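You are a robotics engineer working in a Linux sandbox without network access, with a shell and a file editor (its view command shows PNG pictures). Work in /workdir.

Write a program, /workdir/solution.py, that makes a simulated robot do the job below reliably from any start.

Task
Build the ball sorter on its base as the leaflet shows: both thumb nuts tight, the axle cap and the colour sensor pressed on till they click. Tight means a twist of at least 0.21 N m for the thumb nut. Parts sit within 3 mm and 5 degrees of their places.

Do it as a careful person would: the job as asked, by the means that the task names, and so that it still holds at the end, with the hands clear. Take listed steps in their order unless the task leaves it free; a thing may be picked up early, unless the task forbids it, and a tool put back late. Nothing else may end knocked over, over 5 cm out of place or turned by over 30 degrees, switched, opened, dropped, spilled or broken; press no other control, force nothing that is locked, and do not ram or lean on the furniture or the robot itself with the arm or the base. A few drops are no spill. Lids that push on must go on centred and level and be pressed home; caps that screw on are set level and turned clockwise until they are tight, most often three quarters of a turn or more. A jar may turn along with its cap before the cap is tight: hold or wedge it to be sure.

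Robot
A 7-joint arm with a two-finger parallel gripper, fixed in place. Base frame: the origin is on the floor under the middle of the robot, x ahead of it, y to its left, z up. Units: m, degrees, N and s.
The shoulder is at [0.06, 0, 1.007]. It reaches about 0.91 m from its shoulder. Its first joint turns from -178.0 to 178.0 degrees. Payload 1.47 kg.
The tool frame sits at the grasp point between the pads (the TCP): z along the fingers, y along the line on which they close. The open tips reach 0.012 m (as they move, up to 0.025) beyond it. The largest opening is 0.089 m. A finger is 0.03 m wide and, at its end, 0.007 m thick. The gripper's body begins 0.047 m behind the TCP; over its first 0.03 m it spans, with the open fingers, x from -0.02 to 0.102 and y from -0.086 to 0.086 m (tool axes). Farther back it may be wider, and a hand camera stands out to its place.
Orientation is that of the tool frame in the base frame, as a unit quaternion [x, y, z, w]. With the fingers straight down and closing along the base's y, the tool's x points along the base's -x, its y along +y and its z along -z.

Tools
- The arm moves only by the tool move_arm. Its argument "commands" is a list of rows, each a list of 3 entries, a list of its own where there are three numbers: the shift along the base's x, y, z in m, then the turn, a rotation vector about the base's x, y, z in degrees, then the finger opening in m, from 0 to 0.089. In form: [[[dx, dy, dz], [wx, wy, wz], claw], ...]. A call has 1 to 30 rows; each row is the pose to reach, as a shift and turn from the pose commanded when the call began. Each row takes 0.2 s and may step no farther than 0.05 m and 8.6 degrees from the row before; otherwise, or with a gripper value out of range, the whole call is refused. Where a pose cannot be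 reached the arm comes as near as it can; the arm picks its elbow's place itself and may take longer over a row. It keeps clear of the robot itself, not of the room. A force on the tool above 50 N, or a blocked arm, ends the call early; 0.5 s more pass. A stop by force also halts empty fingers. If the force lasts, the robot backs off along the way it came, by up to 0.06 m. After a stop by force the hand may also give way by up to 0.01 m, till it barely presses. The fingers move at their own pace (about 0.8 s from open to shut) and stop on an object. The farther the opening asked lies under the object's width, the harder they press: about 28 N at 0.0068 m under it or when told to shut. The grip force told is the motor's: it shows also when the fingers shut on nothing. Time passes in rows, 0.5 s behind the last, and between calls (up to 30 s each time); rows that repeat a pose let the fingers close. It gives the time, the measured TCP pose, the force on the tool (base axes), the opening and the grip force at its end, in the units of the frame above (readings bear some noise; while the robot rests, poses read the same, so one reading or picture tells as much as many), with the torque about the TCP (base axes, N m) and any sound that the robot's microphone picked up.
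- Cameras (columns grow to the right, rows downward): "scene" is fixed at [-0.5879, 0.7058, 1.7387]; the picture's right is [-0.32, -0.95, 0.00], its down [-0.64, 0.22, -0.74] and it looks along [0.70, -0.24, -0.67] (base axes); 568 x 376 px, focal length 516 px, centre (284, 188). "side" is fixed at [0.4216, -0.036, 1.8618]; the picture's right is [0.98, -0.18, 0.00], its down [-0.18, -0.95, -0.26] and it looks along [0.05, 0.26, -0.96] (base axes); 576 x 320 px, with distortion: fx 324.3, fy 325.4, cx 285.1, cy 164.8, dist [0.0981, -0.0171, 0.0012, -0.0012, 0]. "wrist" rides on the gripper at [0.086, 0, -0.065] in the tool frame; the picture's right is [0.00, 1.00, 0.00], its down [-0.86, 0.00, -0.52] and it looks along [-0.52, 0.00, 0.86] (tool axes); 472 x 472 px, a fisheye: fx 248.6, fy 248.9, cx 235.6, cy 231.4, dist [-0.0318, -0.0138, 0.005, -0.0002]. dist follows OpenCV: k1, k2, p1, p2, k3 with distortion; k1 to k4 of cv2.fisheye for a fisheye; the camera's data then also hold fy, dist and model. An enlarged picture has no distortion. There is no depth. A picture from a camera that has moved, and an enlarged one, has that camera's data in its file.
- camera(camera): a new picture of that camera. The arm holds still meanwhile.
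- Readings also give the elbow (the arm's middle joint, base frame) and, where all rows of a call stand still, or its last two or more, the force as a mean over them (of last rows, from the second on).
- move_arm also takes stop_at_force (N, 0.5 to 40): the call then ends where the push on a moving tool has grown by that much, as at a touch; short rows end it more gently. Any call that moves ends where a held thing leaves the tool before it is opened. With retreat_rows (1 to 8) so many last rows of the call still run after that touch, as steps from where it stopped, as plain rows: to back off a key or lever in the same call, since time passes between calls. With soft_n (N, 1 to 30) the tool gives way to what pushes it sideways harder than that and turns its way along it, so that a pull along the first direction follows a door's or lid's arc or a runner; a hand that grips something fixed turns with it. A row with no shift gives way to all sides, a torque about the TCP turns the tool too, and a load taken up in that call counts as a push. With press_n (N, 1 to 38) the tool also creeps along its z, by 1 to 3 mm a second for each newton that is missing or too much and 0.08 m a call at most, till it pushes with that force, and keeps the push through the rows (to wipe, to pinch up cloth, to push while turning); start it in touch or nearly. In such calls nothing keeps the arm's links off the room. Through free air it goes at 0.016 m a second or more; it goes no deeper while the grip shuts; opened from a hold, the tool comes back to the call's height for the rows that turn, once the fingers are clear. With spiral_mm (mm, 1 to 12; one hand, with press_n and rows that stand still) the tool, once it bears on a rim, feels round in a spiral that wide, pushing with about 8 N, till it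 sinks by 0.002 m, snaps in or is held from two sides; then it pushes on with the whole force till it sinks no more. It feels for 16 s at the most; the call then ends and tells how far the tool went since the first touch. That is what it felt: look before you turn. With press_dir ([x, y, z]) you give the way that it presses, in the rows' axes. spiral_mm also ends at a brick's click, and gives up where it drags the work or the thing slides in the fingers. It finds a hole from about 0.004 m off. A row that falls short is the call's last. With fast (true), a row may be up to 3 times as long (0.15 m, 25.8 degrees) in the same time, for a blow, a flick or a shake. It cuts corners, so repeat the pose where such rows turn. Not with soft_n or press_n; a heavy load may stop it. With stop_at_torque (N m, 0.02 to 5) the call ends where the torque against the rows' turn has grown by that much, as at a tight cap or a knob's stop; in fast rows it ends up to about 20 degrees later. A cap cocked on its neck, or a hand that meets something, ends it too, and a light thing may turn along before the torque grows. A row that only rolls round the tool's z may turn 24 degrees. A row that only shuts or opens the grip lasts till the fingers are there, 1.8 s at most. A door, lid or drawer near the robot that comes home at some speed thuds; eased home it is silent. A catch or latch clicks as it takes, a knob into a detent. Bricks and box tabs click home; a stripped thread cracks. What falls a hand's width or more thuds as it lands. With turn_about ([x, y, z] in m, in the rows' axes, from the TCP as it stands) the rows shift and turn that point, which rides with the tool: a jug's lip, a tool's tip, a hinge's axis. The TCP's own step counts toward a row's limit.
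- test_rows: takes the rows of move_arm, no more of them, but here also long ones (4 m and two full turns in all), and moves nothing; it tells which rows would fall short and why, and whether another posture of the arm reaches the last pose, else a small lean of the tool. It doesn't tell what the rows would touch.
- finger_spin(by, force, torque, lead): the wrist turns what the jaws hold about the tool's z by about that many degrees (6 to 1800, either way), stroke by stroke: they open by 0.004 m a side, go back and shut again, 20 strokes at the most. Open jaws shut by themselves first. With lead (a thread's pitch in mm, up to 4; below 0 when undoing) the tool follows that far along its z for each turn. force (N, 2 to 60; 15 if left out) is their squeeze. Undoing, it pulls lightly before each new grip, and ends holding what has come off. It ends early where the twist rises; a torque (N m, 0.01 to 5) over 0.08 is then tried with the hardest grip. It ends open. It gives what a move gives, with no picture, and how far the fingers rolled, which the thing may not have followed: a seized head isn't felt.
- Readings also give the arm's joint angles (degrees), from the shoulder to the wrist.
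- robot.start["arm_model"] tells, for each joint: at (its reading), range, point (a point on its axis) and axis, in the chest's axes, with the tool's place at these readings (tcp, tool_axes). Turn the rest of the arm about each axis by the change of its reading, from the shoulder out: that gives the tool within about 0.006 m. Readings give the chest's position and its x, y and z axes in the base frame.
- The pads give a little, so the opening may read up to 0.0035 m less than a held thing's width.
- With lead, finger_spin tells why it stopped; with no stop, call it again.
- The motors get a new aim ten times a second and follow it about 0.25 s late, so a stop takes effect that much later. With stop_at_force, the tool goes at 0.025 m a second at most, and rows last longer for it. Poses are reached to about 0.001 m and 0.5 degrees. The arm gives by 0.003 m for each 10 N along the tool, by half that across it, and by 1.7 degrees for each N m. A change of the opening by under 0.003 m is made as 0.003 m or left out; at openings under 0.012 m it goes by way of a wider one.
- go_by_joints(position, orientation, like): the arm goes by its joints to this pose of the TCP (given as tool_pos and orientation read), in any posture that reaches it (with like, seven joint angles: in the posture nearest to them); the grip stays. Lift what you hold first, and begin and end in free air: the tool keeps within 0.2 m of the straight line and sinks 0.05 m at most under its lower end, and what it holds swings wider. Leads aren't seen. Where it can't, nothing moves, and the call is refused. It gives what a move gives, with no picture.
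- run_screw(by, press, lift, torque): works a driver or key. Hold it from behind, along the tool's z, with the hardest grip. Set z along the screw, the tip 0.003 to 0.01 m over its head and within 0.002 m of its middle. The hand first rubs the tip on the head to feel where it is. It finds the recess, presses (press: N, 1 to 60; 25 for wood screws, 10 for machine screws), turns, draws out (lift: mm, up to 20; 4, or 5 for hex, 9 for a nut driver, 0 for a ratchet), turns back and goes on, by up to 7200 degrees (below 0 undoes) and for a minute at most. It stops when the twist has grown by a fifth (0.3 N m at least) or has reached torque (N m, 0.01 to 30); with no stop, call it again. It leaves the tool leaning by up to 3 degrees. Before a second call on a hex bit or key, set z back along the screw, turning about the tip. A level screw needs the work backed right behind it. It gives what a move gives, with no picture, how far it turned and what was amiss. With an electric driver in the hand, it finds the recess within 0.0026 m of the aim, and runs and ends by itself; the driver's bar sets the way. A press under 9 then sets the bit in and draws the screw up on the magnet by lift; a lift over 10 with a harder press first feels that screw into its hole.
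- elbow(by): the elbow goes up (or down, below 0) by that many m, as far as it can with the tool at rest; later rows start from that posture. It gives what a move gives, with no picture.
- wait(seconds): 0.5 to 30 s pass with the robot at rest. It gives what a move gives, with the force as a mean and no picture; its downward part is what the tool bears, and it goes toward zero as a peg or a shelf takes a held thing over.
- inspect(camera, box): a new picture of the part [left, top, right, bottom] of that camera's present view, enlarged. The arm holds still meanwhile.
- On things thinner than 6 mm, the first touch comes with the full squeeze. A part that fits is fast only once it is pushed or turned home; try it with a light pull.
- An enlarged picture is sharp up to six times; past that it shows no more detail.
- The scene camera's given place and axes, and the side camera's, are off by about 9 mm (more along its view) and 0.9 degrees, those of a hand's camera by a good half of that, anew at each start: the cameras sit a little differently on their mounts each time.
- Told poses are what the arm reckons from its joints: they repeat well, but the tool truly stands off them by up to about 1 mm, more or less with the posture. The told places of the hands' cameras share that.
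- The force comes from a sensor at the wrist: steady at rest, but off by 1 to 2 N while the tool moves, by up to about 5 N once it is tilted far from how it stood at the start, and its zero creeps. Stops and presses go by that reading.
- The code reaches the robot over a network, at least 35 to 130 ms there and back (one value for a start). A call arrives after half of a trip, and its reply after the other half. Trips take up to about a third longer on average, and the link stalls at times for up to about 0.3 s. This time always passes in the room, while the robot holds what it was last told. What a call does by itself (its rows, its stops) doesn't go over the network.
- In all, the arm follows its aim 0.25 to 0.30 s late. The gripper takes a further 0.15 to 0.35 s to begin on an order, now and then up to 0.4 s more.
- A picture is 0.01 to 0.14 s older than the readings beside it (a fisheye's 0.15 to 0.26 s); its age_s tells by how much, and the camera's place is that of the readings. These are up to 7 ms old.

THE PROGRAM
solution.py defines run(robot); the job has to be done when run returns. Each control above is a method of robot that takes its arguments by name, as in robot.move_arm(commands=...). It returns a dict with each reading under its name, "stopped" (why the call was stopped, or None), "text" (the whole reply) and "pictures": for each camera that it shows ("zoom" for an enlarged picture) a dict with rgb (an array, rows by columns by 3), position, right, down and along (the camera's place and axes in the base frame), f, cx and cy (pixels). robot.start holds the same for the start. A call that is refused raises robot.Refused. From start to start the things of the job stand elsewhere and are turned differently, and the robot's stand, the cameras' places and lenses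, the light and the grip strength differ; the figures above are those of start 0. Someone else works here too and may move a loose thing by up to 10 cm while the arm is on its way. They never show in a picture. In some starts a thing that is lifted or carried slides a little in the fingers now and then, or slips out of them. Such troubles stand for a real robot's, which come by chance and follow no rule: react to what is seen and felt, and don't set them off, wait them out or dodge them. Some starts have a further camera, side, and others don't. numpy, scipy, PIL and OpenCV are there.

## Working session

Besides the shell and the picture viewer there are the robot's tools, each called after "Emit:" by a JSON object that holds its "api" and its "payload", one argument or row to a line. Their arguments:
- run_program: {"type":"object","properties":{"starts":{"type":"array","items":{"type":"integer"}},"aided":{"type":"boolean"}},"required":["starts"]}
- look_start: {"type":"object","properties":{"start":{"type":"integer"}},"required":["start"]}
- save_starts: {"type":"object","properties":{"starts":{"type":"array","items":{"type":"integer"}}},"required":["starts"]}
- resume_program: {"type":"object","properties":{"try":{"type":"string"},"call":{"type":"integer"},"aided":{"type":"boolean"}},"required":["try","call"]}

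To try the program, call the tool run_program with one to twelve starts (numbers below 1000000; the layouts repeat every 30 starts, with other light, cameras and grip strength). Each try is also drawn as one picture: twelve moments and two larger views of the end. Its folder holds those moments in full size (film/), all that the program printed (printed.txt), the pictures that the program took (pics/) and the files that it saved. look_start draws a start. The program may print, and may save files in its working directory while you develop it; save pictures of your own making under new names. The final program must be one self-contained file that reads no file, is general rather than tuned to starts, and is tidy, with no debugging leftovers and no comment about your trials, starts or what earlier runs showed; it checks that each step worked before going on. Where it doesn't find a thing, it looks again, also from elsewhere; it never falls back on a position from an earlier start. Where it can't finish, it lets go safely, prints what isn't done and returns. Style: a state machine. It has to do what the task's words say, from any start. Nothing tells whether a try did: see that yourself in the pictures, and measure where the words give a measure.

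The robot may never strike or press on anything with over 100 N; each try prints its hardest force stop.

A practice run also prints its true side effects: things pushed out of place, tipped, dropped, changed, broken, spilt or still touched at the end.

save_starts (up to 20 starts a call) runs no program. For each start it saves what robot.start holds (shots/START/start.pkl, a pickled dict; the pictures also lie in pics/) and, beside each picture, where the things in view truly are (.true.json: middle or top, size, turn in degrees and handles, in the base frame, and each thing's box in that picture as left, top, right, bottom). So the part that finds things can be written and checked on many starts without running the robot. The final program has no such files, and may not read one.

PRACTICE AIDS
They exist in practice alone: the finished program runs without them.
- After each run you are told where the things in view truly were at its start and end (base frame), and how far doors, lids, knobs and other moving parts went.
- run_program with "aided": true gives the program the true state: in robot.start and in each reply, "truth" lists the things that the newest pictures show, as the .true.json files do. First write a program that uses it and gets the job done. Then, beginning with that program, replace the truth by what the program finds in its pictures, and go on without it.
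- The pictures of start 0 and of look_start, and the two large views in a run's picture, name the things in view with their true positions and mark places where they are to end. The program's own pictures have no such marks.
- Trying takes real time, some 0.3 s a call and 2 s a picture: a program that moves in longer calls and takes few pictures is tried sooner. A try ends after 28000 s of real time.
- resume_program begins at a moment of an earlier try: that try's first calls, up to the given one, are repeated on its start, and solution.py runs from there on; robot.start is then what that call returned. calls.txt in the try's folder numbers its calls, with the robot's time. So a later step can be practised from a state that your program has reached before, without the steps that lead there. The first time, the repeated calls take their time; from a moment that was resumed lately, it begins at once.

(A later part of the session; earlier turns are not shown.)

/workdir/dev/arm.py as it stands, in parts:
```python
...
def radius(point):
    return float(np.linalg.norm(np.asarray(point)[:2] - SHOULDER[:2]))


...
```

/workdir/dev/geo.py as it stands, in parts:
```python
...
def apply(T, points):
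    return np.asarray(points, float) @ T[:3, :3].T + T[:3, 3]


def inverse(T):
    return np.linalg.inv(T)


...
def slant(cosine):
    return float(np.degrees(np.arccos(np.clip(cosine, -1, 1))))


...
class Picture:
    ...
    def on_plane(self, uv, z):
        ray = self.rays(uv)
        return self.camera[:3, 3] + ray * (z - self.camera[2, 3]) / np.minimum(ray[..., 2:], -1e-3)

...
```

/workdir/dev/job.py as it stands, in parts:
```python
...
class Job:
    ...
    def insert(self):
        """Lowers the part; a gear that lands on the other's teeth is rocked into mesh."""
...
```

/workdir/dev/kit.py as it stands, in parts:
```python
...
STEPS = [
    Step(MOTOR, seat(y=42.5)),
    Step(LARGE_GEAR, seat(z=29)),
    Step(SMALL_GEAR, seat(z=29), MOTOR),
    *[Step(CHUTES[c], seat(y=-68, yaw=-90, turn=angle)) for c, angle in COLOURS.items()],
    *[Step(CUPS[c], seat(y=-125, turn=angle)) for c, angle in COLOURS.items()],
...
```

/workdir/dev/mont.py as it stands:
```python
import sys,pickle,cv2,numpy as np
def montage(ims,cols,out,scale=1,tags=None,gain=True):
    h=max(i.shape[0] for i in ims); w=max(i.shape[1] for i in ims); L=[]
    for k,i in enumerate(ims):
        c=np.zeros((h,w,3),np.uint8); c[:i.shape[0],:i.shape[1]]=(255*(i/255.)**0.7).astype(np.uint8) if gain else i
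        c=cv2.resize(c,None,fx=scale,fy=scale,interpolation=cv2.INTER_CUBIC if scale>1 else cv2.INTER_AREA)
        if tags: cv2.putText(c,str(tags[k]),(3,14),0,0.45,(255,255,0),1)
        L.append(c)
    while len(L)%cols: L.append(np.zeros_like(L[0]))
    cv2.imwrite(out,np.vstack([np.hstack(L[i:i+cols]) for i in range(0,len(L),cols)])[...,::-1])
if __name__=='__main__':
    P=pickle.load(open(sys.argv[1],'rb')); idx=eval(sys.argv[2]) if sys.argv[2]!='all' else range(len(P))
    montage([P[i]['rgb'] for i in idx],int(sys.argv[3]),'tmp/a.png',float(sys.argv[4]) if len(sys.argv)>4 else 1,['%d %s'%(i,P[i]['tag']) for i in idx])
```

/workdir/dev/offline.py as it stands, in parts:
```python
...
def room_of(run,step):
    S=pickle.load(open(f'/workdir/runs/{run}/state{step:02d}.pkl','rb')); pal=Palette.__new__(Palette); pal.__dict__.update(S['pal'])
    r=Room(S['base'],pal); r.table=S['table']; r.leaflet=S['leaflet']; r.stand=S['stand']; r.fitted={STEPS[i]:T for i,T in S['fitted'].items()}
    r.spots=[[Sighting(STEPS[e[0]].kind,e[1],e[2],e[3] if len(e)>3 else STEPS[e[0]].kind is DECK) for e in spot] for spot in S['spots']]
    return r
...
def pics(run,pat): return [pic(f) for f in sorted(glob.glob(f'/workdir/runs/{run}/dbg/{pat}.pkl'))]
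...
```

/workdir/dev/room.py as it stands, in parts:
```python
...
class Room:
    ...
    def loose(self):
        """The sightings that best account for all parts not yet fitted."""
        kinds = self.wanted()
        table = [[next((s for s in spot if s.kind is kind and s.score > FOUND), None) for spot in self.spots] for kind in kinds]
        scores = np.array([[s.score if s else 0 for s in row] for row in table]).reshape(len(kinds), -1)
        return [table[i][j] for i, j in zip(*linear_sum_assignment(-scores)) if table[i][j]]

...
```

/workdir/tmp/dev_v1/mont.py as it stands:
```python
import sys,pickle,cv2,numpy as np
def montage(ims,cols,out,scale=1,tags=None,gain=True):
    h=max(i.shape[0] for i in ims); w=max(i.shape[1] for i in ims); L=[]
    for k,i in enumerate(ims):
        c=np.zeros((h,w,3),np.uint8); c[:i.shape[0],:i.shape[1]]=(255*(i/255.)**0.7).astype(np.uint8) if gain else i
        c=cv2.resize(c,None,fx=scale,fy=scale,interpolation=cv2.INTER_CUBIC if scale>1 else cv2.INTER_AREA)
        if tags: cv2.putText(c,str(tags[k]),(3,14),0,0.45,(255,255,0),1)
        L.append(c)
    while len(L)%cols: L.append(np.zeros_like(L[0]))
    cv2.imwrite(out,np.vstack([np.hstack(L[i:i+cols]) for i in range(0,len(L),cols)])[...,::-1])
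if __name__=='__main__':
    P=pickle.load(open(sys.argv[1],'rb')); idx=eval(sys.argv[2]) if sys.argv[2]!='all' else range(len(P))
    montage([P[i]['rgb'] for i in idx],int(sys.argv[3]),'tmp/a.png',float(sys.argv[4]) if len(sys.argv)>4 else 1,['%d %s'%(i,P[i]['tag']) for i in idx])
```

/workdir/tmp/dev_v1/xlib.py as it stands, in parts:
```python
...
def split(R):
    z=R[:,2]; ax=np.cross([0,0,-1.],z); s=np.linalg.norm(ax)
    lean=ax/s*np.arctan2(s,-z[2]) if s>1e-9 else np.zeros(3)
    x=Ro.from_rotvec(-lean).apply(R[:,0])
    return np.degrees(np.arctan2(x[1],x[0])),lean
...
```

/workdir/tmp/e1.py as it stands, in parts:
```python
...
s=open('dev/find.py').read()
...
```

```bash
cd /workdir && cat dev/arm.py && cat dev/plan.py && cat dev/dbg.py dev/build.py dev/ed.py dev/offline.py
```

```text
from functools import cache
from geo import *

SHOULDER = np.array([0.06, 0.0, 1.007])
UPPER_ARM, FOREARM, FOREARM_KINK = 0.2977, 0.3512, 12.7
WRIST_OFFSET, HAND_LENGTH, WRIST_LIMIT = 0.076, 0.247, 165.0
WIDE = 0.089


def bearing(point):
    return heading(np.asarray(point)[:2] - SHOULDER[:2])


def radius(point):
    return float(np.linalg.norm(np.asarray(point)[:2] - SHOULDER[:2]))


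def polar(r, angle, z):
    return np.array([SHOULDER[0] + r * np.cos(np.radians(angle)), SHOULDER[1] + r * np.sin(np.radians(angle)), z])


def hand_pose(point, yaw, pitch=0.0):
    """The tool pointing down with its x axis heading along yaw, then leaned that way by pitch."""
    return pose(point, yaw) @ pose(turn=(180, 0, 0)) @ pose(turn=(0, pitch, 0))


def tip_length(opening):
    """How far the fingertips reach beyond the TCP; they swing forward as they close."""
    return np.sqrt(0.055 ** 2 - (opening / 2 - 0.009) ** 2) - 0.030


def wrist_turn(T):
    """How far the tool is rolled from the posture with its camera facing away from the shoulder."""
    return heading((T[:3, 3] - SHOULDER) @ T[:3, :3])


def wrist_centre(T):
    turn = np.radians(wrist_turn(T))
    return apply(T, (-WRIST_OFFSET * np.cos(turn), -WRIST_OFFSET * np.sin(turn), -HAND_LENGTH))


def stretch(T):
    return float(np.linalg.norm(wrist_centre(T) - SHOULDER))


def wrist_bend(T):
    """How far the hand is bent down from the forearm's line; near zero the wrist is apt to flip over."""
    line, distance = unit(wrist_centre(T) - SHOULDER), stretch(T)
    corner = slant((distance ** 2 + FOREARM ** 2 - UPPER_ARM ** 2) / (2 * distance * FOREARM))
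    return slant(line @ T[:3, 2]) - corner - FOREARM_KINK


def reachable(T):
    return 0.16 < stretch(T) < 0.638 and abs(wrist_turn(T)) < WRIST_LIMIT


def easy(T):
    return reachable(T) and stretch(T) < 0.625 and wrist_bend(T) > 12 and radius(wrist_centre(T)) > 0.15


def hand_boxes(opening):
    """The gripper, its camera and the wrist as boxes (low corner, high corner; mm) in the tool frame."""
    w, t = opening / 2 / MM, tip_length(opening) / MM
    finger = [((-16, w, t - 41), (16, w + 7, t)), ((-9, w + 6, t - 41), (9, w + 14, t - 8)),
              ((-15, w + 2, -52), (15, w + 19, t - 40)), ((-8, w + 15, -90), (8, w + 43, t - 58))]
    mirrored = [((lo[0], -hi[1], lo[2]), (hi[0], -lo[1], hi[2])) for lo, hi in finger]
    body = [((-25, -54, -85), (25, 54, -48)), ((-31, -54, -115), (31, 54, -85)), ((-46, -54, -280), (46, 54, -115)),
            ((72, -16, -104), (112, 16, -60)), ((35, -7, -135), (85, 7, -88)), ((-62, -36, -128), (-34, 36, -82))]
    return np.array(finger + mirrored + body, float)


def box_shape(low, high):
    return block(*(high - low)[:2], low[2], high[2]).at(*(high + low)[:2] / 2)


def hand_triangles(T, opening):
    """What of the gripper can stand in its camera's view."""
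    return np.vstack([box_shape(low - (1.5, 1.5, 0), high + 1.5).triangles(T) for low, high in hand_boxes(opening)[:9]])


@cache
def hand_cloud(opening):
    boxes = hand_boxes(opening)
    return np.vstack([box_shape(*box).cloud(0.003) for box in boxes[:8]]
                     + [box_shape(low - 3, high + 3).cloud(0.008) for low, high in boxes[8:]])


def sweep(A, B, pull_in=0.0):
    """Poses from A to B, one row apart, swinging round the shoulder and never through the wrist's end stop."""
    def describe(T):
        axis = np.cross((0, 0, -1), T[:3, 2])
        lean = unit(axis) * np.degrees(np.arctan2(np.linalg.norm(axis), -T[2, 2]))
        angle = bearing(T[:3, 3])
        roll = wrap(heading(pose(turn=-lean)[:3, :3] @ T[:3, 0]) - angle - wrist_turn(T)) + wrist_turn(T)
        return np.r_[radius(T[:3, 3]), angle, T[2, 3], roll, pose(yaw=-angle)[:3, :3] @ lean]

    def build(v):
        return pose(polar(*v[:3]), v[1]) @ pose(turn=v[4:]) @ hand_pose((0, 0, 0), v[3])

    a, b = describe(A), describe(B)
    d = b - a
    length = np.linalg.norm([abs(d[0]) + np.pi * pull_in, d[2], max(a[0], b[0]) * np.radians(d[1])])
    turn = np.hypot(d[1] + d[3], np.linalg.norm(d[4:]) + np.radians(abs(d[1])) * np.linalg.norm(a[4:]))
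    n = int(max(length / 0.035, turn / 6.5)) + 1
    return [build(a + d * t - np.eye(7)[0] * pull_in * np.sin(np.pi * t)) for t in np.arange(1, n + 1) / n]


def blend(A, B, share):
    turn = Rotation.from_matrix(B[:3, :3] @ A[:3, :3].T).as_rotvec(degrees=True)
    return pose(A[:3, 3] + share * (B - A)[:3, 3], turn=share * turn) @ pose(-A[:3, 3]) @ A


def straight(A, B, step, turn=5.0):
    n = int(max(np.linalg.norm((B - A)[:3, 3]) / step, angle_of(inverse(A) @ B) / turn)) + 1
    return [blend(A, B, k / n) for k in range(1, n + 1)]


class Dropped(Exception):
    """The held part has left the fingers."""


class Arm:
    """Moves by absolute poses. `aim` is the pose last commanded, drawn a little toward the pose read."""

    def __init__(self, robot):
        self.robot = robot
        self.load, self.heard = None, ""
        self.note(robot.start)
        self.claw = min(self.opening, WIDE)

    def note(self, reply):
        """Takes in the readings of a reply and returns why the call was stopped, or None."""
        self.reply = reply  #D
        unusual(reply)  #D
        self.pose = self.aim = pose(reply["tool_pos"])
        self.pose[:3, :3] = Rotation.from_quat(reply["orientation"]).as_matrix()
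        self.opening, self.joints = reply["gripper_width"], reply["joint angles"]
        self.heard += str(reply.get("heard", ""))
        if self.load and (self.opening < self.load - 0.006 or "left the tool" in (reply["stopped"] or "")):
            self.load = None
            raise Dropped
        return reply["stopped"]

    def follow(self, poses, **options):
        """Runs through the poses; returns why it did not get to the last one, or None."""
        poses = [T for A, B in zip([self.aim] + poses, poses) for T in straight(A, B, 0.045, 8.0)]
        while poses:
            chunk, poses = poses[:30], poses[30:]
            if poses:
                chunk, poses = chunk[:-1] + chunk[-2:-1], chunk[-1:] + poses
            rows = [[(T - self.aim)[:3, 3].tolist(),
                     Rotation.from_matrix(T[:3, :3] @ self.aim[:3, :3].T).as_rotvec(degrees=True).tolist(), self.claw]
                    for T in chunk]
            stopped = self.note(self.robot.move_arm(commands=rows, **options))
            if stopped or "press_n" in options:
                return stopped
            miss = inverse(chunk[-1]) @ self.pose
            if np.linalg.norm(miss[:3, 3]) > 0.008 or angle_of(miss) > 3:
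                return "fell short"
            if np.linalg.norm(miss[:3, 3]) < 0.003:
                self.aim = blend(chunk[-1], self.pose, 0.25)
        return None

    def line(self, T, step=0.02, **options):
        return self.follow(straight(self.aim, T, step) + [T], **options)

    def rise(self, height, step=0.02):
        return self.line(raised(self.aim, height), step)

    def press(self, force, poses=None, **options):
        return self.follow(poses or [self.aim] * 8, press_n=force, press_dir=[0, 0, -1], **options)

    def grip(self, opening):
        self.load, self.claw = None, float(np.clip(opening, 0, WIDE))
        return self.follow([self.aim] * 2)

    def tangled(self):
        return abs(self.joints[2]) > 55 or abs(self.joints[4]) > 110

    def unwind(self):
        """Rises into free air and takes the plain posture, elbow up and wrist in mid range."""
        angle = bearing(self.pose[:3, 3])
        if self.pose[2, 3] < 0.94:
            self.rise(0.95 - self.pose[2, 3], 0.03)
        high = self.pose.copy()
        high[:3, 3] = polar(0.42, angle, 1.12)
        self.line(high, 0.035)
        goal = hand_pose(high[:3, 3], angle)
        try:
            self.note(self.robot.go_by_joints(position=goal[:3, 3].tolist(),
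                                              orientation=Rotation.from_matrix(goal[:3, :3]).as_quat().tolist(),
                                              like=[angle, -10, 0, 105, 0, 85, 0]))
        except self.robot.Refused:
            self.follow(sweep(self.pose, goal))
from copy import copy
from functools import partial
from room import *

PICK_PLAY, RELEASE_PLAY = 0.010, 0.007
TIP_GAP = 0.001


@dataclass
class Grasp:
    """`tool` is the pose to close the fingers in, `held` the part's pose in the tool frame after that."""
    tool: np.ndarray
    held: np.ndarray
    width: float
    cost: float

    def resembles(self, other):
        change = inverse(self.tool) @ other.tool
        return angle_of(change) < 12 and np.linalg.norm(change[:3, 3]) < 0.012


def hand_cost(T, opening, tight, others):
    """What speaks against lowering the open hand to T; None if it can't be done."""
    hand = apply(T, hand_cloud(round(opening, 3)))
    if tight.gap(hand, 1) < TIP_GAP * 0.9 or not (reachable(T) and reachable(raised(T, 0.04))) or wrist_bend(T) < -12:
        return None
    crowding = sum(cost for margin, cost in ((3, 3.0), (6, 1.0), (12, 0.3)) if others.gap(hand, margin) < 0)
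    return crowding + (wrist_turn(T) / 150) ** 2 + max(stretch(T) - 0.61, 0) * 30 + max(12 - wrist_bend(T), 0) / 8


def cheapest(options):
    return min((option for option in options if option[0] is not None), key=lambda option: option[0], default=None)


def placing(kind, place, held, width, relief):
    """The best pose that a held part can take at its place, as (cost, pose); None if there is none."""
    turn = kind.period * round(15 / kind.period) if kind.toothed else kind.period or 15
    goals = [place @ pose(yaw=yaw) for yaw in np.arange(0, 360, turn)]
    return cheapest((hand_cost(goal @ inverse(held), width + RELEASE_PLAY, relief, relief), goal) for goal in goals)


def laying(kind, held, width):
    """How to let go of a held part so that it comes to rest as nearly upright as can be.

    Returns (cost, the tool's pose for a table at the origin), or None.
    """
    options = []
    for pitch in range(-32, 61, 4):
        tool = hand_pose((0, 0, 0), 0, pitch)
        T = tool @ held
        footing = kind.footings[np.argmin(kind.footings @ T[2, :3])]
        tipping, foot = slant(-footing @ T[2, :3]), (kind.shape.points @ T[2, :3]).min() + T[2, 3]
        drop = max(foot + TIP_GAP + 0.0003 - (hand_cloud(round(width + RELEASE_PLAY, 3)) @ tool[2, :3]).min(), 0)
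        if drop < 0.0045 and tipping < 20:
            cost = slant(-footing[2]) / 5 + tipping / 4 + drop / 0.002 + abs(pitch) / 30
            options.append((cost, pose(np.r_[-apply(T, kind.middle)[:2], drop - foot]) @ tool))
    return cheapest(options)


def grip_pose(grip, yaw, pitch, lift, back):
    """The tool's pose in the part's frame, `lift` mm short of the grip's far end and `back` mm short of its far side."""
    lean = np.sin(np.radians(pitch))
    inset = lift + 15 * abs(lean)
    tips = (12 * lean - back * np.sign(lean), 0, grip.low + inset if abs(pitch) <= 90 else grip.high - inset)
    return hand_pose(apply(pose((grip.x, grip.y, 0), yaw), tips) * MM, yaw, pitch) @ pose((0, 0, -tip_length(grip.width * MM)))


def bite(grip, local):
    """How many mm of the grip's middle line lie between the pads."""
    line = apply(inverse(local), [(grip.x * MM, grip.y * MM, z * MM) for z in np.arange(grip.low + 0.5, grip.high)])
    return np.sum((np.abs(line[:, 0]) < 0.015) & (line[:, 2] < tip_length(grip.width * MM)))


def attitudes(part, grip):
    """The ways of the hand worth trying on a grip, as (yaw, pitch, roll, back) in the part's frame."""
    up = part.pose[2, :3]
    yaws = range(0, 360, 15) if grip.across is None else (grip.across - 90, grip.across + 90)
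    if part.upright:
        rolls = [roll for roll in (0, -5, 5, -10, 10, -15, 15) if abs(roll) * grip.width <= 360]
        rolls = (0,) if grip.across is None or part.kind is DECK else rolls
        return product(yaws, (0, 8, -8, 16, -16, 24, -24, 32, 40), rolls, (0,))
    if grip.across is None:
        yaws = yaws[::2] if up[2] < -0.97 else (heading(up), heading(-up))
    tools = ((yaw, pitch, up @ hand_pose((0, 0, 0), yaw, pitch)[:3, :3]) for yaw in yaws for pitch in range(-174, 180, 6))
    return [(yaw, pitch, 0, back) for yaw, pitch, (x, y, z) in tools for back in range(0, 16, 3)
            if abs(y) < 0.5 and z < -0.48 and x > -0.55]


def grasps(part, grips, ending, tight, others):
    """The ways to take a part, best first. ending(held, width) tells the cost of putting it down again, or None."""
    options, endings = [], {}
    for number, grip in enumerate(grips):
        width = grip.width * MM
        pads = pose((0, 0, tip_length(width) - 0.008))
        for yaw, pitch, roll, back in attitudes(part, grip):
            deepest = -round(grip.under * min(abs(pitch) / 40, 1))
            for lift in range(deepest if part.upright else -4, int((grip.high - grip.low) / 2) + 1, 2):
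                local = grip_pose(grip, yaw, pitch, lift, back)
                tool = part.pose @ local @ about(pads, pose(turn=(roll, 0, 0)))
                cost = hand_cost(tool, width + PICK_PLAY, tight, others)
                if cost is None or bite(grip, local) < 4:
                    continue
                key = (number, 0 if part.kind.round else yaw, pitch, lift, back)
                if key not in endings:
                    endings[key] = ending(inverse(local), width)
                if endings[key]:
                    cost += endings[key][0] + grip.cost + slant(-tool[2, 2]) / 8 + abs(roll) / 3 + 20 / bite(grip, local)
                    options.append(Grasp(tool, inverse(local), width, cost + max(lift - deepest, 0) / (3 if grip.under else 6)))
                    break
    return sorted(options, key=lambda grasp: grasp.cost)


def pinches(part, tight, others):
    """Ways to shut the fingers on a part across any direction, which turns it square to them."""
    points, options = apply(part.pose, part.kind.shape.points), []
    for yaw, pitch in product(range(0, 360, 10), range(-24, 41, 8)):
        tool = hand_pose(np.r_[part.middle[:2], points[:, 2].min() + 0.002 + 0.015 * abs(np.sin(np.radians(pitch)))], yaw, pitch)
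        span = apply(inverse(tool), points)[:, 1]
        width = np.ptp(span)
        if width + PICK_PLAY < WIDE:
            tool = tool @ pose((0, span.min() + width / 2, -tip_length(0)))
            cost = hand_cost(tool, width + PICK_PLAY, tight, others)
            if cost is not None:
                options.append(Grasp(tool, inverse(tool) @ part.pose, width, cost + abs(pitch) / 8 + width / 0.01))
    return options


def hemmed_in(room):
    """The loose parts that the hand could not get at once the sorter has grown as far as their step."""
    future, found = copy(room), []
    future.fitted, future.spots = dict(room.fitted), []
    for step in (step for step in STEPS if step not in room.fitted):
        kind, relief = step.kind, future.relief()
        for part in (s for s in room.loose() if s.kind is kind and np.linalg.norm(s.middle - room.base[:3, 3]) < 0.28):
            options = grasps(part, [*kind.grips, *kind.spare], partial(laying, kind), future.relief(plus=[part]), relief)
            if all(relief.gap(apply(g.tool, hand_cloud(round(g.width + PICK_PLAY, 3))), 6) < 0 for g in options):
                found.append(part)
        future.fitted[step] = inverse(room.base) @ future.place(step)
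    return found


def route(A, B, cloud, relief, low):
    """A path from straight above A to straight above B that keeps the cloud (tool frame) clear of everything.

    With `low` it climbs as late and comes down as early as it can.
    """
    options = []
    for pull_in in (0, 0.05, 0.1, 0.16, 0.24):
        path = [A] + sweep(A, B, pull_in)
        needed = np.array([T[2, 3] for T in path])
        if low:
            needed[1:-1] = needed.min()
        for k in range(len(path) - 1):
            for T in [path[k]] + straight(path[k], path[k + 1], 0.012):
                needed[k:k + 2] = np.maximum(needed[k:k + 2], T[2, 3] + 0.012 - relief.gap(apply(T, cloud), 12))
        k = np.arange(len(path))
        heights = np.max(needed - 0.02 * np.maximum(np.abs(k - k[:, None]) - 1, 0), axis=1)
        path = [raised(T, z - T[2, 3]) for T, z in zip(path, heights)]
        strain = max(max(stretch(T) - 0.635, 0.15 - radius(wrist_centre(T)), 0) for T in path)
        options.append((heights.max() + 0.6 * pull_in + 20 * strain, path))
        if not strain and heights.max() < max(A[2, 3], B[2, 3]) + 0.1:
            break
    return cheapest(options)[1]
import pickle, time, base64, zlib, re, os
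RESUME = None
DEV = {}
_n = [0]
def log(job, *a):
    line = '%5.0f %s: ' % (job.arm.reply['time'], job.step.kind.name if job.step else '') + ' '.join(str(x) for x in a)
    open('log.txt', 'a').write(line + '\n')
def sound(r):
    return [l for l in r['text'].split('\n') if re.search('sound|click|thud|crack|micro', l, re.I)]
def delta(A, B):
    D = inverse(A) @ B
    return '(%.1f %.1f %.1f | %.1f %.1f %.1f)' % (*(D[:3, 3] * 1000), *Rotation.from_matrix(D[:3, :3]).as_rotvec(degrees=True))
def keep(job, tag, pictures, items):
    os.makedirs('dbg', exist_ok=True)
    for p in pictures:
        name = 'dbg/%03d_%s_%s' % (_n[0], job.step.kind.name.replace(' ', '') if job.step else '', tag); _n[0] += 1
        im = (255 * (p.rgb / 255.) ** 0.7).astype(np.uint8)
        for shape, T in items:
            for u in p.outline(shape, T, 4)[2]: im[int(round(u[1])), int(round(u[0])):int(round(u[0])) + 2] = (255, 0, 255)
        cv2.imwrite(name + '.jpg', im[..., ::-1], [1, 92])
        d = {a: v for a, v in p.__dict__.items() if a not in ('tone', 'maps')}
        pickle.dump(dict(pic=d, poses=[T for _, T in items], held=job.held, opening=job.arm.opening, base=job.room.base if job.room else None, time=job.arm.reply['time']), open(name + '.pkl', 'wb'))
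def checkpoint(job):
    r = job.room; kinds = [s.kind for s in STEPS]
    S = dict(time=job.arm.reply['time'], base=r.base, table=r.table, leaflet=r.leaflet, stand=r.stand[::4].astype('f4'), pal=r.palette.__dict__, fitted={STEPS.index(s): T for s, T in r.fitted.items()},
             spots=[[(kinds.index(s.kind), s.pose, s.score, s.free) for s in spot] for spot in r.spots], corr=job.eye.correction, mounts=job.eye.mounts, lens={k: v for k, v in job.eye.lens.items() if k != 'rgb'})
    pickle.dump(S, open('state%02d.pkl' % len(r.fitted), 'wb'))
def resume(job):
    if not RESUME: return None
    S = pickle.loads(zlib.decompress(base64.b64decode(RESUME))); pal = Palette.__new__(Palette); pal.__dict__.update(S['pal'])
    r = job.room = Room(S['base'], pal); r.table = S['table']; r.leaflet = S['leaflet']; r.stand = S['stand']; r.fitted = {STEPS[i]: T for i, T in S['fitted'].items()}
    r.spots = [[Sighting(STEPS[e[0]].kind, e[1], e[2], e[3] if len(e) > 3 else STEPS[e[0]].kind is DECK) for e in spot] for spot in S['spots']]
    job.eye.correction = S['corr']; job.eye.mounts = S['mounts']; job.eye.lens = dict(S['lens'], rgb=np.zeros((472, 472, 3)))
    return job.next_step

def unusual(r):
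    std = ('time', 'tool_pos', 'orientation', 'wrist_force', 'mean force', 'ft_torque', 'gripper_', 'joint', 'elbow', 'chest', 'stopped in row', 'fingers rolled', 'strokes', 'truth', 'stopped: the held', 'stopped: the twist')
    L = [l for l in r.get('text', '').split('\n') if l.strip() and not l.startswith(std)]
    if L: open('log.txt', 'a').write('%5.0f    ! %s\n' % (r['time'], ' / '.join(L)[:400]))

def true(job, picture, kind, T):
    try:
        th = picture.truth
        if not th: return ''
        if isinstance(th, dict): th = th.get('things') or sum((v if isinstance(v, list) else v.get('things', []) for v in th.values()), [])
        th = [t for t in th if t['name'].split()[-1] == kind.name.split()[-1] and ('gear' not in kind.name or t['name'] == kind.name)]
        if not th: return ''
        m = apply(T, kind.middle); t = min(th, key=lambda t: np.linalg.norm(t['centre'] - m))
        return 'TRUE d %s tilt %s' % (((t['centre'] - m) * 1000).round(1).tolist(), t['tilt'])
    except Exception as e:
        return 'TRUE? %r %s' % (e, str(picture.truth)[:200])
_toppled = set()
def topple_due(job):
    i = STEPS.index(job.step)
    return i in DEV.get('topple', ()) and i not in _toppled
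def topple(job):
    i = STEPS.index(job.step); _toppled.add(i); rng = np.random.default_rng(int(job.arm.reply['time'] * 10))
    arm, room = job.arm, job.room
    if DEV.get('onbase'):
        point = room.place(job.step)[:3, 3] + np.r_[rng.uniform(-0.05, 0.05, 2), 0]
    else:
        point = room.clearings(arm.pose[:3, 3])[0]
    T = hand_pose(point, bearing(point) + rng.choice([-90, 90]) + rng.uniform(-60, 60), rng.uniform(*DEV.get('lean', (45, 65)))) @ pose(turn=(rng.uniform(-15, 15), 0, 0))
    cloud = np.vstack([hand_cloud(0.06), apply(job.held, job.part.kind.rough.cloud(0.004))])
    T = raised(T, rng.uniform(*DEV.get('height', (0.015, 0.05))) - room.relief().gap(apply(T, cloud), 12))
    job.go(T); arm.grip(arm.opening + 0.02)
    raise Dropped

def study(job):
    checkpoint(job); job.arm.claw = WIDE
    for name in DEV['study']:
        job.step = next(s for s in STEPS if s.kind.name == name)
        part = min(job.candidates(), key=lambda s: abs(radius(s.middle) - 0.48)); k = part.kind
        P = [job.view(part.middle, d, 0.75 * k.size.max(), turn, slope) for d, turn, slope in ((0.2, 0, 0), (0.18, 0, 50), (0.18, 70, 60), (0.18, 140, 45), (0.18, -70, 65), (0.18, -140, 45))]
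        keep(job, 'study', P, [(k.shape, part.pose)])

def report(job, tag='', names=('feed tube', 'hopper')):
    room = job.room
    th = job.robot.camera(camera='scene').get('truth')
    if not th: return
    if isinstance(th, dict): th = th.get('things') or sum((v if isinstance(v, list) else v.get('things', []) for v in th.values()), [])
    nominal = {}; R = []
    for s in STEPS:
        T = (nominal[s.carrier] if s.carrier else np.eye(4)) @ s.place; nominal[s.kind] = T
        m = apply(room.base @ T, s.kind.middle)
        c = [t for t in th if t['name'].split()[-1] == s.kind.name.split()[-1] and np.linalg.norm(t['centre'] - m) < 0.012]
        if c:
            t = min(c, key=lambda t: np.linalg.norm(t['centre'] - m)); d = (t['centre'] - m) @ room.base[:3, :3] * 1000
            R.append((s.kind.name, d, t['tilt'], T, wrap(t.get('turn', t.get('yaw', 0)) - heading((room.base @ T)[:, 0]), 90)))
    ref = [r[1] for r in R if r[0] in ('pocket disc', 'large gear', 'deck plate', 'pillar')]
    off = np.mean(ref, 0) if ref else 0
    log(job, 'report', tag, '; '.join('%s %s t%s y%.0f' % (n, ((d - off) @ T[:3, :3]).round(1).tolist(), t, y) for n, d, t, T, y in R if names is None and (np.linalg.norm(d - off) > 1.2 or t > 1) or names and n in names))

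"""build.py [final] [resume RUN STEP]"""
import sys,re,base64,zlib,pickle
final='final' in sys.argv
mods=['geo','kit','arm','sight','find','room','plan','job']+([] if final else ['dbg'])
out=[]; imports=set()
for m in mods:
    s=open(f'/workdir/dev/{m}.py').read()
    if final: s=''.join(l for l in s.splitlines(True) if not l.rstrip().endswith('#D'))
    s=re.sub(r'^from (geo|kit|arm|sight|room|job|plan|find) import \*\n','',s,flags=re.M)
    if m!='dbg':
        imports|=set(re.findall(r'^(?:from \S+ )?import [^#\n]*$',s,flags=re.M)); s=re.sub(r'^(?:from \S+ )?import [^#\n]*\n','',s,flags=re.M)
    out.append(s.strip('\n'))
if {'from functools import cache','from functools import partial'}<=imports: imports-={'from functools import cache','from functools import partial'}; imports.add('from functools import cache, partial')
std=sorted(i for i in imports if re.match(r'from (copy|dataclasses|functools|itertools)',i)); third=sorted(imports-set(std),key=lambda i:(i.startswith('from'),i))
text=open('/workdir/dev/head.txt').read()+'\n'.join(std)+'\n\n'+'\n'.join(third)+'\n\n'+'\n\n\n'.join(out)+'\n'
dev=[a for a in sys.argv if a.startswith('{')]
if dev: text=text.replace('DEV = {}','DEV = '+dev[0])
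if 'resume' in sys.argv:
    run,step=sys.argv[sys.argv.index('resume')+1:][:2]; raw=open(f'/workdir/runs/{run}/state{int(step):02d}.pkl','rb').read()
    text=text.replace('RESUME = None','RESUME = %r'%base64.b64encode(zlib.compress(raw)).decode())
    t=pickle.loads(raw)['time']; print('time',t); L=open(f'/workdir/runs/{run}/calls.txt').read().split('\n')
    print([l[:60] for l in L if any(abs(float(x)-t)<0.35 for x in re.findall(r'(\d+\.\d+) s',l)[:1])])
open('/workdir/solution.py','w').write(text)
def sub(f,*pairs):
    s=open(f'/workdir/dev/{f}.py').read()
    for a,b in zip(pairs[::2],pairs[1::2]):
        assert a in s,(f,a); s=s.replace(a,b)
    open(f'/workdir/dev/{f}.py','w').write(s)
def between(f,a,b,new):
    s=open(f'/workdir/dev/{f}.py').read(); i=s.index(a); j=s.index(b,i+1) if b else len(s)
    open(f'/workdir/dev/{f}.py','w').write(s[:i]+new+s[j:])
import sys,glob,pickle,time; sys.path.insert(0,'/workdir/dev')
from plan import *
from mont import montage
def room_of(run,step):
    S=pickle.load(open(f'/workdir/runs/{run}/state{step:02d}.pkl','rb')); pal=Palette.__new__(Palette); pal.__dict__.update(S['pal'])
    r=Room(S['base'],pal); r.table=S['table']; r.leaflet=S['leaflet']; r.stand=S['stand']; r.fitted={STEPS[i]:T for i,T in S['fitted'].items()}
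    r.spots=[[Sighting(STEPS[e[0]].kind,e[1],e[2],e[3] if len(e)>3 else STEPS[e[0]].kind is DECK) for e in spot] for spot in S['spots']]
    return r
def pic(f):
    D=pickle.load(open(f,'rb')); p=Picture.__new__(Picture); p.__dict__.update(D['pic']); p.maps={}
    p.tone=cv2.GaussianBlur(np.log(p.rgb.astype(np.float32)+40),(0,0),0.9); p.info=D; p.name=f.split('/')[-1][:-4]
    return p
def pics(run,pat): return [pic(f) for f in sorted(glob.glob(f'/workdir/runs/{run}/dbg/{pat}.pkl'))]
def delta(A,B):
    D=inverse(A)@B
    return '(%.1f %.1f %.1f | %.1f %.1f %.1f)'%(*(D[:3,3]*1000),*Rotation.from_matrix(D[:3,:3]).as_rotvec(degrees=True))
def draw(p,items):
    im=(255*(p.rgb/255.)**0.7).astype(np.uint8)
    for shape,T in items:
        for u in p.outline(shape,T,4)[2]: im[int(round(u[1])),int(round(u[0])):int(round(u[0]))+2]=(255,0,255)
    return im
def show(ims,cols=4,scale=0.7,names=None): montage(ims,cols,'/workdir/tmp/a.png',scale,names,gain=False)
```

```bash
cd /workdir && grep -n "motor" runs/032_start14/log.txt | cut -c1-220 | head -60; ls runs/032_start14/dbg | grep motor | grep pkl | tr '\n' ' '; grep -n "pillar" runs/032_start20/log.txt | cut -c1-200 | head -50; cat tmp/h1.py
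```

```text
5:  128 motor: at [0.323 0.199 0.763] tilt 0  [('motor', 0.51)] TRUE d [0.0, 0.5, 0.4] tilt 0
6:  128 motor: grasp motor fit w 32 cost 1.6 lean 0 roll -13
7:  137 motor: pre (0.1 0.3 0.0 | 0.0 0.0 0.2) sup 0.65 J [18.6, -13.4, 19.7, 155.7, 7.1, 37.1, 7.8]
9:  146 motor: DROPPED at [-0.041  0.022  0.11 ] stopped in row 10: the held thing left the tool; the commanded pose is now the measured one
10:  154 motor: search [(array([0.43 , 0.091, 0.756]), 90, False, 0.4)]
11:  184 motor: not there
12:  198 motor: not there
13:  265 motor: search [(array([0.442, 0.093, 0.763]), 180, False, 0.47)]
14:  319 motor: not there
15:  337 motor: not there
17:  346 motor: go failed None (103.8 1.1 -347.4 | -0.2 18.0 -0.2) [-9.7, 49.0, -21.7, 21.1, 20.2, 64.9, -3.9]
19:  348 motor: go failed None (103.6 1.4 -348.5 | -0.2 18.0 -0.2) [-9.9, 49.4, -21.8, 20.2, 20.4, 65.4, -3.9]
21:  349 motor: go failed None (-354.1 94.0 -220.0 | 4.4 57.3 -117.9) [-9.5, 48.3, -21.4, 22.3, 20.1, 64.7, -4.0]
22:  349 motor: not there
23:  413 motor: search [(array([ 0.836, -0.2  ,  0.763]), 180, False, 0.41)]
24:  456 motor: not there
25:  482 motor: at [0.44  0.092 0.763] tilt 180  [('motor', 0.3)] TRUE d [-5.3, -4.3, 10.4] tilt 90
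26:  482 motor: grasp motor move w 32 cost 26.0 lean 30 roll 98
27:  497 motor: pre (0.5 6.8 0.0 | 0.0 0.0 0.9) sup 0.40 J [24.5, -5.0, 0.8, 150.6, -52.8, 36.3, -64.6]
28:  502 motor: wrong width 0.0356 (-0.2 -0.3 -0.2 | -0.1 -0.0 -0.1)
29:  530 motor: not there
30:  570 motor: search [(array([0.436, 0.082, 0.77 ]), 107, True, 0.77)]
31:  603 motor: at [0.437 0.083 0.77 ] tilt 107 free [('motor', 0.46)] TRUE d [-1.6, 0.0, -0.4] tilt 109
32:  603 motor: grasp motor move w 32 cost 13.1 lean 30 roll -124
33:  610 motor: pre (-0.2 -0.8 0.9 | 0.1 0.0 0.0) sup 0.45 J [50.6, -16.7, -47.7, 158.0, 37.6, 21.2, 101.3]
34:  626 motor: laid motor tilt 18 lean 60 (1.4 -0.0 -0.8 | -0.1 0.2 0.3) stopped in row 9: the force on
35:  630 motor: unwind [-28.2, -40.8, 97.6, 154.5, -40.0, 31.0, 130.5]
36:  658 motor: at [0.363 0.219 0.763] tilt 0  [('motor', 0.5)] TRUE d [0.3, 0.8, 0.4] tilt 0
37:  658 motor: grasp motor fit w 32 cost 1.6 lean 0 roll 30
38:  688 motor: pre (4.5 1.4 0.0 | 0.0 0.0 0.2) sup 0.02 J [28.0, -4.5, 7.9, 147.2, 1.2, 37.4, -31.1]
39:  710 motor: not there
40:  742 motor: at [0.329 0.296 0.763] tilt 0  [('motor', 0.49)] TRUE d [0.7, 0.9, 0.4] tilt 0
41:  742 motor: grasp motor fit w 32 cost 1.6 lean 0 roll 18
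42:  771 motor: pre (0.1 0.0 0.0 | 0.0 0.0 0.0) sup 0.66 J [19.6, 0.3, 28.1, 141.8, -0.4, 38.1, -17.9]
43:  783 motor: held (0.3 0.8 1.3 | -0.1 1.0 0.1) sup 0.66 0.75 TRUE d [0.6, -0.6, 1.9] tilt 1
44:  787 motor: insert entry 8.0 (0.1 0.0 -7.3 | -0.1 0.0 0.0) F [-1.6, -0.3, 0.1] stopped in row 10: t base (-0.2 0.4 -0.1 | 0.0 0.0 -0.0) 0.73
45:  792 motor: probe -1 0 (-0.9 -0.1 1.2 | 0.1 0.4 0.1)
46:  795 motor: verify (0.2 0.1 0.0 | 0.0 0.0 -0.0) sup 0.67 TRUE d [-0.5, -0.0, 0.7] tilt 0
203: 2201 : review motor 0 0.00 0.00
000_motor_locate.pkl 001_motor_locate.pkl 002_motor_pregrasp.pkl 003_motor_search.pkl 004_motor_search.pkl 005_motor_locate.pkl 006_motor_locate.pkl 007_motor_locate.pkl 008_motor_locate.pkl 009_motor_locate.pkl 010_motor_locate.pkl 011_motor_locate.pkl 012_motor_locate.pkl 013_motor_search.pkl 014_motor_search.pkl 015_motor_hunt.pkl 016_motor_hunt.pkl 017_motor_hunt.pkl 018_motor_locate.pkl 019_motor_locate.pkl 020_motor_locate.pkl 021_motor_locate.pkl 022_motor_locate.pkl 023_motor_locate.pkl 024_motor_locate.pkl 025_motor_locate.pkl 026_motor_locate.pkl 027_motor_locate.pkl 028_motor_locate.pkl 029_motor_locate.pkl 030_motor_search.pkl 031_motor_search.pkl 032_motor_hunt.pkl 033_motor_hunt.pkl 034_motor_hunt.pkl 035_motor_locate.pkl 036_motor_locate.pkl 037_motor_locate.pkl 038_motor_locate.pkl 039_motor_locate.pkl 040_motor_locate.pkl 041_motor_locate.pkl 042_motor_locate.pkl 043_motor_pregrasp.pkl 044_motor_locate.pkl 045_motor_locate.pkl 046_motor_locate.pkl 047_motor_locate.pkl 048_motor_search.pkl 049_motor_search.pkl 050_motor_hunt.pkl 051_motor_hunt.pkl 052_motor_hunt.pkl 053_motor_locate.pkl 054_motor_locate.pkl 055_motor_locate.pkl 056_motor_locate.pkl 057_motor_pregrasp.pkl 058_motor_locate.pkl 059_motor_locate.pkl 060_motor_locate.pkl 061_motor_locate.pkl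 062_motor_pregrasp.pkl 063_motor_locate.pkl 064_motor_locate.pkl 065_motor_locate.pkl 066_motor_locate.pkl 067_motor_locate.pkl 068_motor_locate.pkl 069_motor_locate.pkl 070_motor_locate.pkl 071_motor_pregrasp.pkl 072_motor_held.pkl 073_motor_hover.pkl 074_motor_verify.pkl 68:  631 pillar: at [0.054 0.595 0.77 ] tilt 180  [('pillar', 0.45)] TRUE d [0.2, -1.2, 0.7] tilt 0
69:  631 pillar: grasp pillar move w 24 cost 26.2 lean 24 roll 53
70:  650 pillar: pre (1.6 0.4 0.0 | 0.0 0.0 0.0) sup 0.50 J [82.3, 48.9, 27.3, 68.5, -37.2, 86.5, -36.9]
71:  664 pillar: laid pillar tilt 96 lean 60 (1.5 0.3 -1.2 | -0.2 0.3 0.1) stopped in row 10: the force o
72:  668 pillar: unwind [18.1, 67.4, 64.6, 97.2, -0.2, 61.7, -105.4]
73:  698 pillar: not there
74:  727 pillar: not there
75:  753 pillar: at [0.093 0.545 0.751] tilt 90  [('pillar', 0.43)] TRUE d [0.8, -0.4, 0.7] tilt 90
76:  753 pillar: grasp pillar move w 24 cost 7.0 lean 30 roll 76
77:  770 pillar: pre (0.0 0.6 0.8 | 0.1 0.0 -0.0) sup 0.63 J [90.5, 31.2, 8.9, 103.0, -39.9, 60.1, -52.6]
78:  782 pillar: laid pillar tilt 0 lean 60 (0.7 -0.1 -0.6 | 0.0 0.0 -0.3) 
79:  796 pillar: unwind [49.2, 28.0, 57.0, 107.3, -24.8, 66.4, 17.3]
80:  816 pillar: not there
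81:  840 pillar: at [0.26 0.63 0.77] tilt 180  [('pillar', 0.36)] 
82:  840 pillar: grasp pillar move w 24 cost 25.5 lean 30 roll -89
83:  854 pillar: pre (-3.0 -2.9 0.0 | 0.0 0.0 0.0) sup 0.42 J [65.0, 43.7, -4.4, 77.1, 37.3, 64.0, 73.7]
84:  874 pillar: laid pillar tilt 90 lean 60 (1.9 0.2 -1.1 | 0.2 -0.1 0.1) stopped in row 10: the force o
85:  892 pillar: unwind [27.3, 29.6, 56.7, 106.4, -36.6, 60.5, -79.2]
86:  905 pillar: at [0.263 0.521 0.751] tilt 90  [('pillar', 0.36)] 
87:  905 pillar: grasp pillar move w 24 cost 7.0 lean 30 roll -77
88:  914 pillar: pre (0.0 -1.4 1.2 | -0.8 0.0 0.0) sup 0.56 J [53.8, 32.8, 4.2, 100.6, 32.6, 57.5, 58.6]
89:  927 pillar: laid pillar tilt 0 lean 60 (0.7 -0.1 -0.5 | -0.0 -0.0 -0.1) 
90:  955 pillar: at [0.094 0.548 0.77 ] tilt 0  [('pillar', 0.44)] 
91:  955 pillar: grasp pillar fit w 24 cost 1.1 lean 0 roll 4
92:  966 pillar: pre (0.1 0.2 0.0 | 0.0 0.0 0.0) sup 0.54 J [106.2, 24.7, -22.0, 107.2, 11.7, 50.5, -11.3]
93:  975 pillar: held (-0.4 -0.7 0.0 | -0.2 -0.0 0.1) sup 0.77 0.79 TRUE d [0.4, -0.6, 0.1] tilt 180
94:  986 pillar: insert entry 85.0 (0.8 0.5 -0.2 | 0.0 0.3 -0.2) F [0.3, 0.5, -0.2] stopped in row 9: th base (0.3 0.4 0.2 | 0.0 0.0 -0.0) 0.67
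95:  990 pillar: verify (-0.4 -0.4 0.0 | 0.0 0.0 -0.0) sup 0.59 TRUE d [-0.2, 0.4, 0.7] tilt 180
96: 1012 pillar: at [0.278 0.505 0.77 ] tilt 0  [('pillar', 0.43)] TRUE d [-0.4, 0.1, 0.7] tilt 0
97: 1012 pillar: grasp pillar fit w 24 cost 1.1 lean 0 roll -7
98: 1021 pillar: pre (0.4 0.2 0.0 | 0.0 0.0 0.0) sup 0.63 J [90.9, 25.6, -27.3, 107.0, 15.1, 50.9, -3.6]
99: 1032 pillar: held (-0.6 -0.6 -0.1 | -0.2 -0.2 -0.1) sup 0.79 0.82 TRUE d [0.0, 0.6, 0.7] tilt 0
100: 1044 pillar: insert entry 85.0 (0.6 0.1 -0.3 | 0.1 0.0 -0.2) F [-0.2, -0.1, 0.3] stopped in row 8: th base (0.4 -0.2 -0.4 | 0.0 0.0 0.1) 0.71
101: 1047 pillar: verify (0.2 0.0 0.0 | 0.0 0.0 0.0) sup 0.65 TRUE d [0.2, 0.1, 0.7] tilt 0
202: 1914 : review pillar 7 0.37 0.38
203: 1914 : review pillar 12 0.26 0.31
213: 1914 : report end blue chute [-0.9, 0.9, 0.0] t0 y-0; blue cup [0.9, 0.9, -0.0] t0 y-31; pillar [-0.0, 0.2, -0.0] t180 y15; feed tube [1.2, -0.1, -0.0] t0 y-0
import sys; sys.path.insert(0,'/workdir/dev')
from offline import *
import re,os
from multiprocessing import Pool
kinds={s.kind.name.replace(' ',''):s.kind for s in STEPS}
def cases(pats):
    for pat in pats:
        for run in sorted(glob.glob('/workdir/runs/'+pat)):
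            fs=sorted(glob.glob(run+'/dbg/*_hunt.pkl')); last=None
            for i in range(0,len(fs),3):
                n=int(os.path.basename(fs[i])[:3]); name=os.path.basename(fs[i]).split('_')[1]
                between=[f for f in glob.glob(run+'/dbg/*_pregrasp.pkl') if last and last[0]<int(os.path.basename(f)[:3])<n]
                if not last or last[1]!=name or between: yield os.path.basename(run),fs[i:i+3],name
                last=(n,name)
def one(c):
    run,fs,name=c; P=[pic(f) for f in fs]; kind=kinds[name]; t=P[0].info.get('time',1e9)
    st=[int(f[-6:-4]) for f in sorted(glob.glob(f'/workdir/runs/{run}/state*.pkl')) if pickle.load(open(f,'rb'))['time']<=t and int(f[-6:-4])<20 and STEPS[int(f[-6:-4])].kind is kind][-1]
    r=room_of(run,st); r.base=P[0].info['base']; step=STEPS[st]
    mine=[s for s in r.loose() if s.kind is kind]; seen=P[0].info['poses']
    r.spots=[sp for sp in r.spots if sp[0].kind is not kind or (len(mine)>1 and any(np.linalg.norm((sp[0].pose-T)[:3,3])<0.005 for T in seen))]
    point=apply(P[0].camera,(0,0,0.33)); t0=time.time(); r.hunt(P,kind,point,r.place(step)); dt=time.time()-t0
    S=sorted(r.debug,key=lambda s:-s.score); tr=[x for x in (P[0].truth or []) if x['name'].split()[-1]==kind.name.split()[-1]] if hasattr(P[0],'truth') else []
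    txt='%s %s %s %.0fs '%(run,P[0].name[:3],name,dt)+str([(round(float(s.score),2),round(slant(s.pose[2,2]))) for s in S[:4]])
    if S and tr:
        x=min(tr,key=lambda x:np.linalg.norm(x['centre']-S[0].middle)); txt+=' true d %.0f tilt %s'%(1000*np.linalg.norm(x['centre']-S[0].middle),x['tilt'])
    ims=[]
    for p in P[:2]:
        im=draw(p,[(kind.shape,S[0].pose)] if S else [])
        if S:
            u,v=p.project(S[0].middle).astype(int); h=int(max(0.9*kind.size.max(),0.035)/pixel_size(p,S[0].middle)); im=np.pad(im,((h,h),(h,h),(0,0)))[v:v+2*h,u:u+2*h]
        ims.append(cv2.resize(im,(300,300)))
    return txt,ims,P[0].name
if __name__=='__main__':
    C=list(cases(sys.argv[1].split(',')))
    if len(sys.argv)>2: C=[c for i,c in enumerate(C) if str(i) in sys.argv[2].split(',')]
    with Pool(min(len(C),os.cpu_count())) as pool: R=pool.map(one,C)
    for i,r in enumerate(R): print(i,r[0])
    show([im for r in R for im in r[1]],6,0.65,[r[2] for r in R for _ in r[1]])
```

```bash
cd /workdir && cat > tmp/f1.py <<'E'
import sys; sys.path.insert(0,'/workdir/dev')
from offline import *
for k in dict.fromkeys(s.kind for s in STEPS):
    sh=k.rough; corners=sh.points[sh.faces]; vol=np.linalg.det(corners); c=vol@corners.sum(1)/4/vol.sum()
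    hull=ConvexHull(sh.points); 
    out=[]
    for r in k.rests:
        P=apply(r,sh.points); cc=apply(r,c); low=P[P[:,2]<P[:,2].min()+0.0003]
        try:
            h=ConvexHull(low[:,:2]); m=-(h.equations[:,:2]@cc[:2]+h.equations[:,2]).max()
        except Exception: m=0
        out.append('%.0f°(tip %.0f)'%(slant(r[2,2]),np.degrees(np.arctan2(m,cc[2]))))
    print(k.name,len(k.tilts),out)
E
OMP_NUM_THREADS=1 python3 tmp/f1.py
```

```text
motor 28 ['0°(tip 45)', '90°(tip 24)', '180°(tip 4)']
large gear 10 ['0°(tip 73)', '90°(tip 0)', '122°(tip 0)', '180°(tip 12)']
small gear 10 ['0°(tip 66)', '90°(tip 9)', '129°(tip 9)', '180°(tip 26)']
red chute 85 ['0°(tip 25)', '54°(tip 26)', '64°(tip 29)', '90°(tip 61)', '90°(tip 61)', '167°(tip 27)']
green chute 85 ['0°(tip 25)', '54°(tip 26)', '64°(tip 29)', '90°(tip 61)', '90°(tip 61)', '167°(tip 27)']
blue chute 85 ['0°(tip 25)', '54°(tip 26)', '64°(tip 29)', '90°(tip 61)', '90°(tip 61)', '167°(tip 27)']
red cup 9 ['0°(tip 64)', '90°(tip 0)', '180°(tip 51)']
green cup 9 ['0°(tip 64)', '90°(tip 0)', '180°(tip 51)']
blue cup 9 ['0°(tip 64)', '90°(tip 0)', '180°(tip 51)']
pillar 9 ['0°(tip 21)', '90°(tip 0)', '180°(tip 21)']
deck plate 9 ['0°(tip 87)']
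thumb nut 9 ['0°(tip 41)', '46°(tip 0)', '90°(tip 0)', '180°(tip 64)']
pocket disc 20 ['0°(tip 82)', '180°(tip 30)']
axle cap 9 ['0°(tip 49)', '90°(tip 10)', '180°(tip 45)']
sensor bracket 88 ['0°(tip 35)', '90°(tip 52)', '90°(tip 38)', '90°(tip 37)', '90°(tip 52)', '148°(tip 15)']
colour sensor 90 ['0°(tip 48)', '90°(tip 42)', '90°(tip 24)', '90°(tip 24)', '90°(tip 42)', '179°(tip -36)']
feed tube 88 ['0°(tip 20)', '31°(tip 12)', '90°(tip 26)', '90°(tip 41)', '90°(tip 41)', '143°(tip 0)', '143°(tip 0)', '154°(tip 21)']
hopper 10 ['0°(tip 34)', '73°(tip 4)', '180°(tip 56)']
```

```bash
cd /workdir && cat > tmp/f2.py <<'E'
import sys; sys.path.insert(0,'/workdir/dev')
from offline import *
r=room_of('032_start14',0)
print((inverse(r.base)@r.leaflet)[:3,3].round(3))
for p in pics('032_start14','0[0-6]*motor_locate')[2::4]:
    pt=p.on_plane(p.size/2,0.76); print(p.name,apply(inverse(r.base),pt).round(3),round(radius(pt),2))
import glob
R=[]
for f in sorted(glob.glob('/workdir/runs/03[02]*/state00.pkl')):
    r=room_of(f.split('/')[-2],0)
    P=np.array([apply(inverse(r.base),s.middle) for s in r.loose()]); rad=[radius(s.middle) for s in r.loose()]
    print(f.split('/')[-2],P.min(0).round(2)[:2],P.max(0).round(2)[:2],round(min(rad),2),round(max(rad),2),(inverse(r.base)@r.leaflet)[:2,3].round(2),len(r.spots))
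E
OMP_NUM_THREADS=1 python3 tmp/f2.py
```

```text
[-0.014  0.229 -0.012]
005_motor_locate [-0.11  -0.086  0.008] 0.38
009_motor_locate [0.181 0.321 0.008] 0.8
018_motor_locate [-0.113 -0.074  0.008] 0.39
022_motor_locate [0.191 0.294 0.008] 0.78
026_motor_locate [0.195 0.395 0.008] 0.88
035_motor_locate [0.18  0.32  0.008] 0.8
039_motor_locate [-0.112 -0.076  0.008] 0.39
044_motor_locate [-0.112 -0.076  0.008] 0.39
053_motor_locate [-0.102 -0.08   0.008] 0.38
058_motor_locate [-0.239 -0.151  0.008] 0.38
063_motor_locate [-0.238 -0.153  0.008] 0.37
067_motor_locate [-0.316 -0.187  0.008] 0.4
030_start11 [-0.45 -0.23] [0.44 0.17] 0.36 0.81 [-0.04  0.23] 20
030_start13 [-0.53 -0.23] [0.44 0.16] 0.26 0.68 [0.   0.22] 21
030_start17 [-0.47 -0.24] [0.51 0.19] 0.34 0.84 [-0.   0.2] 21
030_start19 [-0.38 -0.25] [0.51 0.16] 0.34 0.83 [-0.01  0.22] 22
030_start22 [-0.46 -0.23] [0.51 0.21] 0.31 0.8 [0.   0.22] 21
030_start24 [-0.49 -0.22] [0.47 0.19] 0.36 0.78 [-0.07  0.22] 20
030_start25 [-0.47 -0.21] [0.46 0.14] 0.36 0.81 [-0.05  0.22] 20
030_start3 [-0.41 -0.21] [0.44 0.14] 0.4 0.81 [-0.01  0.22] 20
032_start12 [-0.51 -0.21] [0.45 0.21] 0.34 0.83 [0.03 0.22] 21
032_start14 [-0.52 -0.22] [0.47 0.24] 0.24 0.78 [-0.01  0.23] 22
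032_start16 [-0.49 -0.21] [0.47 0.18] 0.36 0.82 [-0.04  0.22] 20
032_start20 [-0.5  -0.24] [0.47 0.18] 0.32 0.77 [0.01 0.21] 21
032_start21 [-0.46 -0.21] [0.5  0.17] 0.38 0.75 [-0.04  0.22] 20
032_start25 [-0.47 -0.21] [0.46 0.14] 0.36 0.81 [-0.05  0.22] 20
032_start4 [-0.48 -0.22] [0.4  0.16] 0.36 0.76 [-0.01  0.23] 21
032_start5 [-0.46 -0.22] [0.5  0.11] 0.3 0.74 [-0.03  0.19] 21
032_start6 [-0.47 -0.21] [0.49 0.18] 0.33 0.73 [-0.08  0.23] 21
032_start8 [-0.42 -0.23] [0.45 0.23] 0.26 0.74 [0.08 0.23] 21
```

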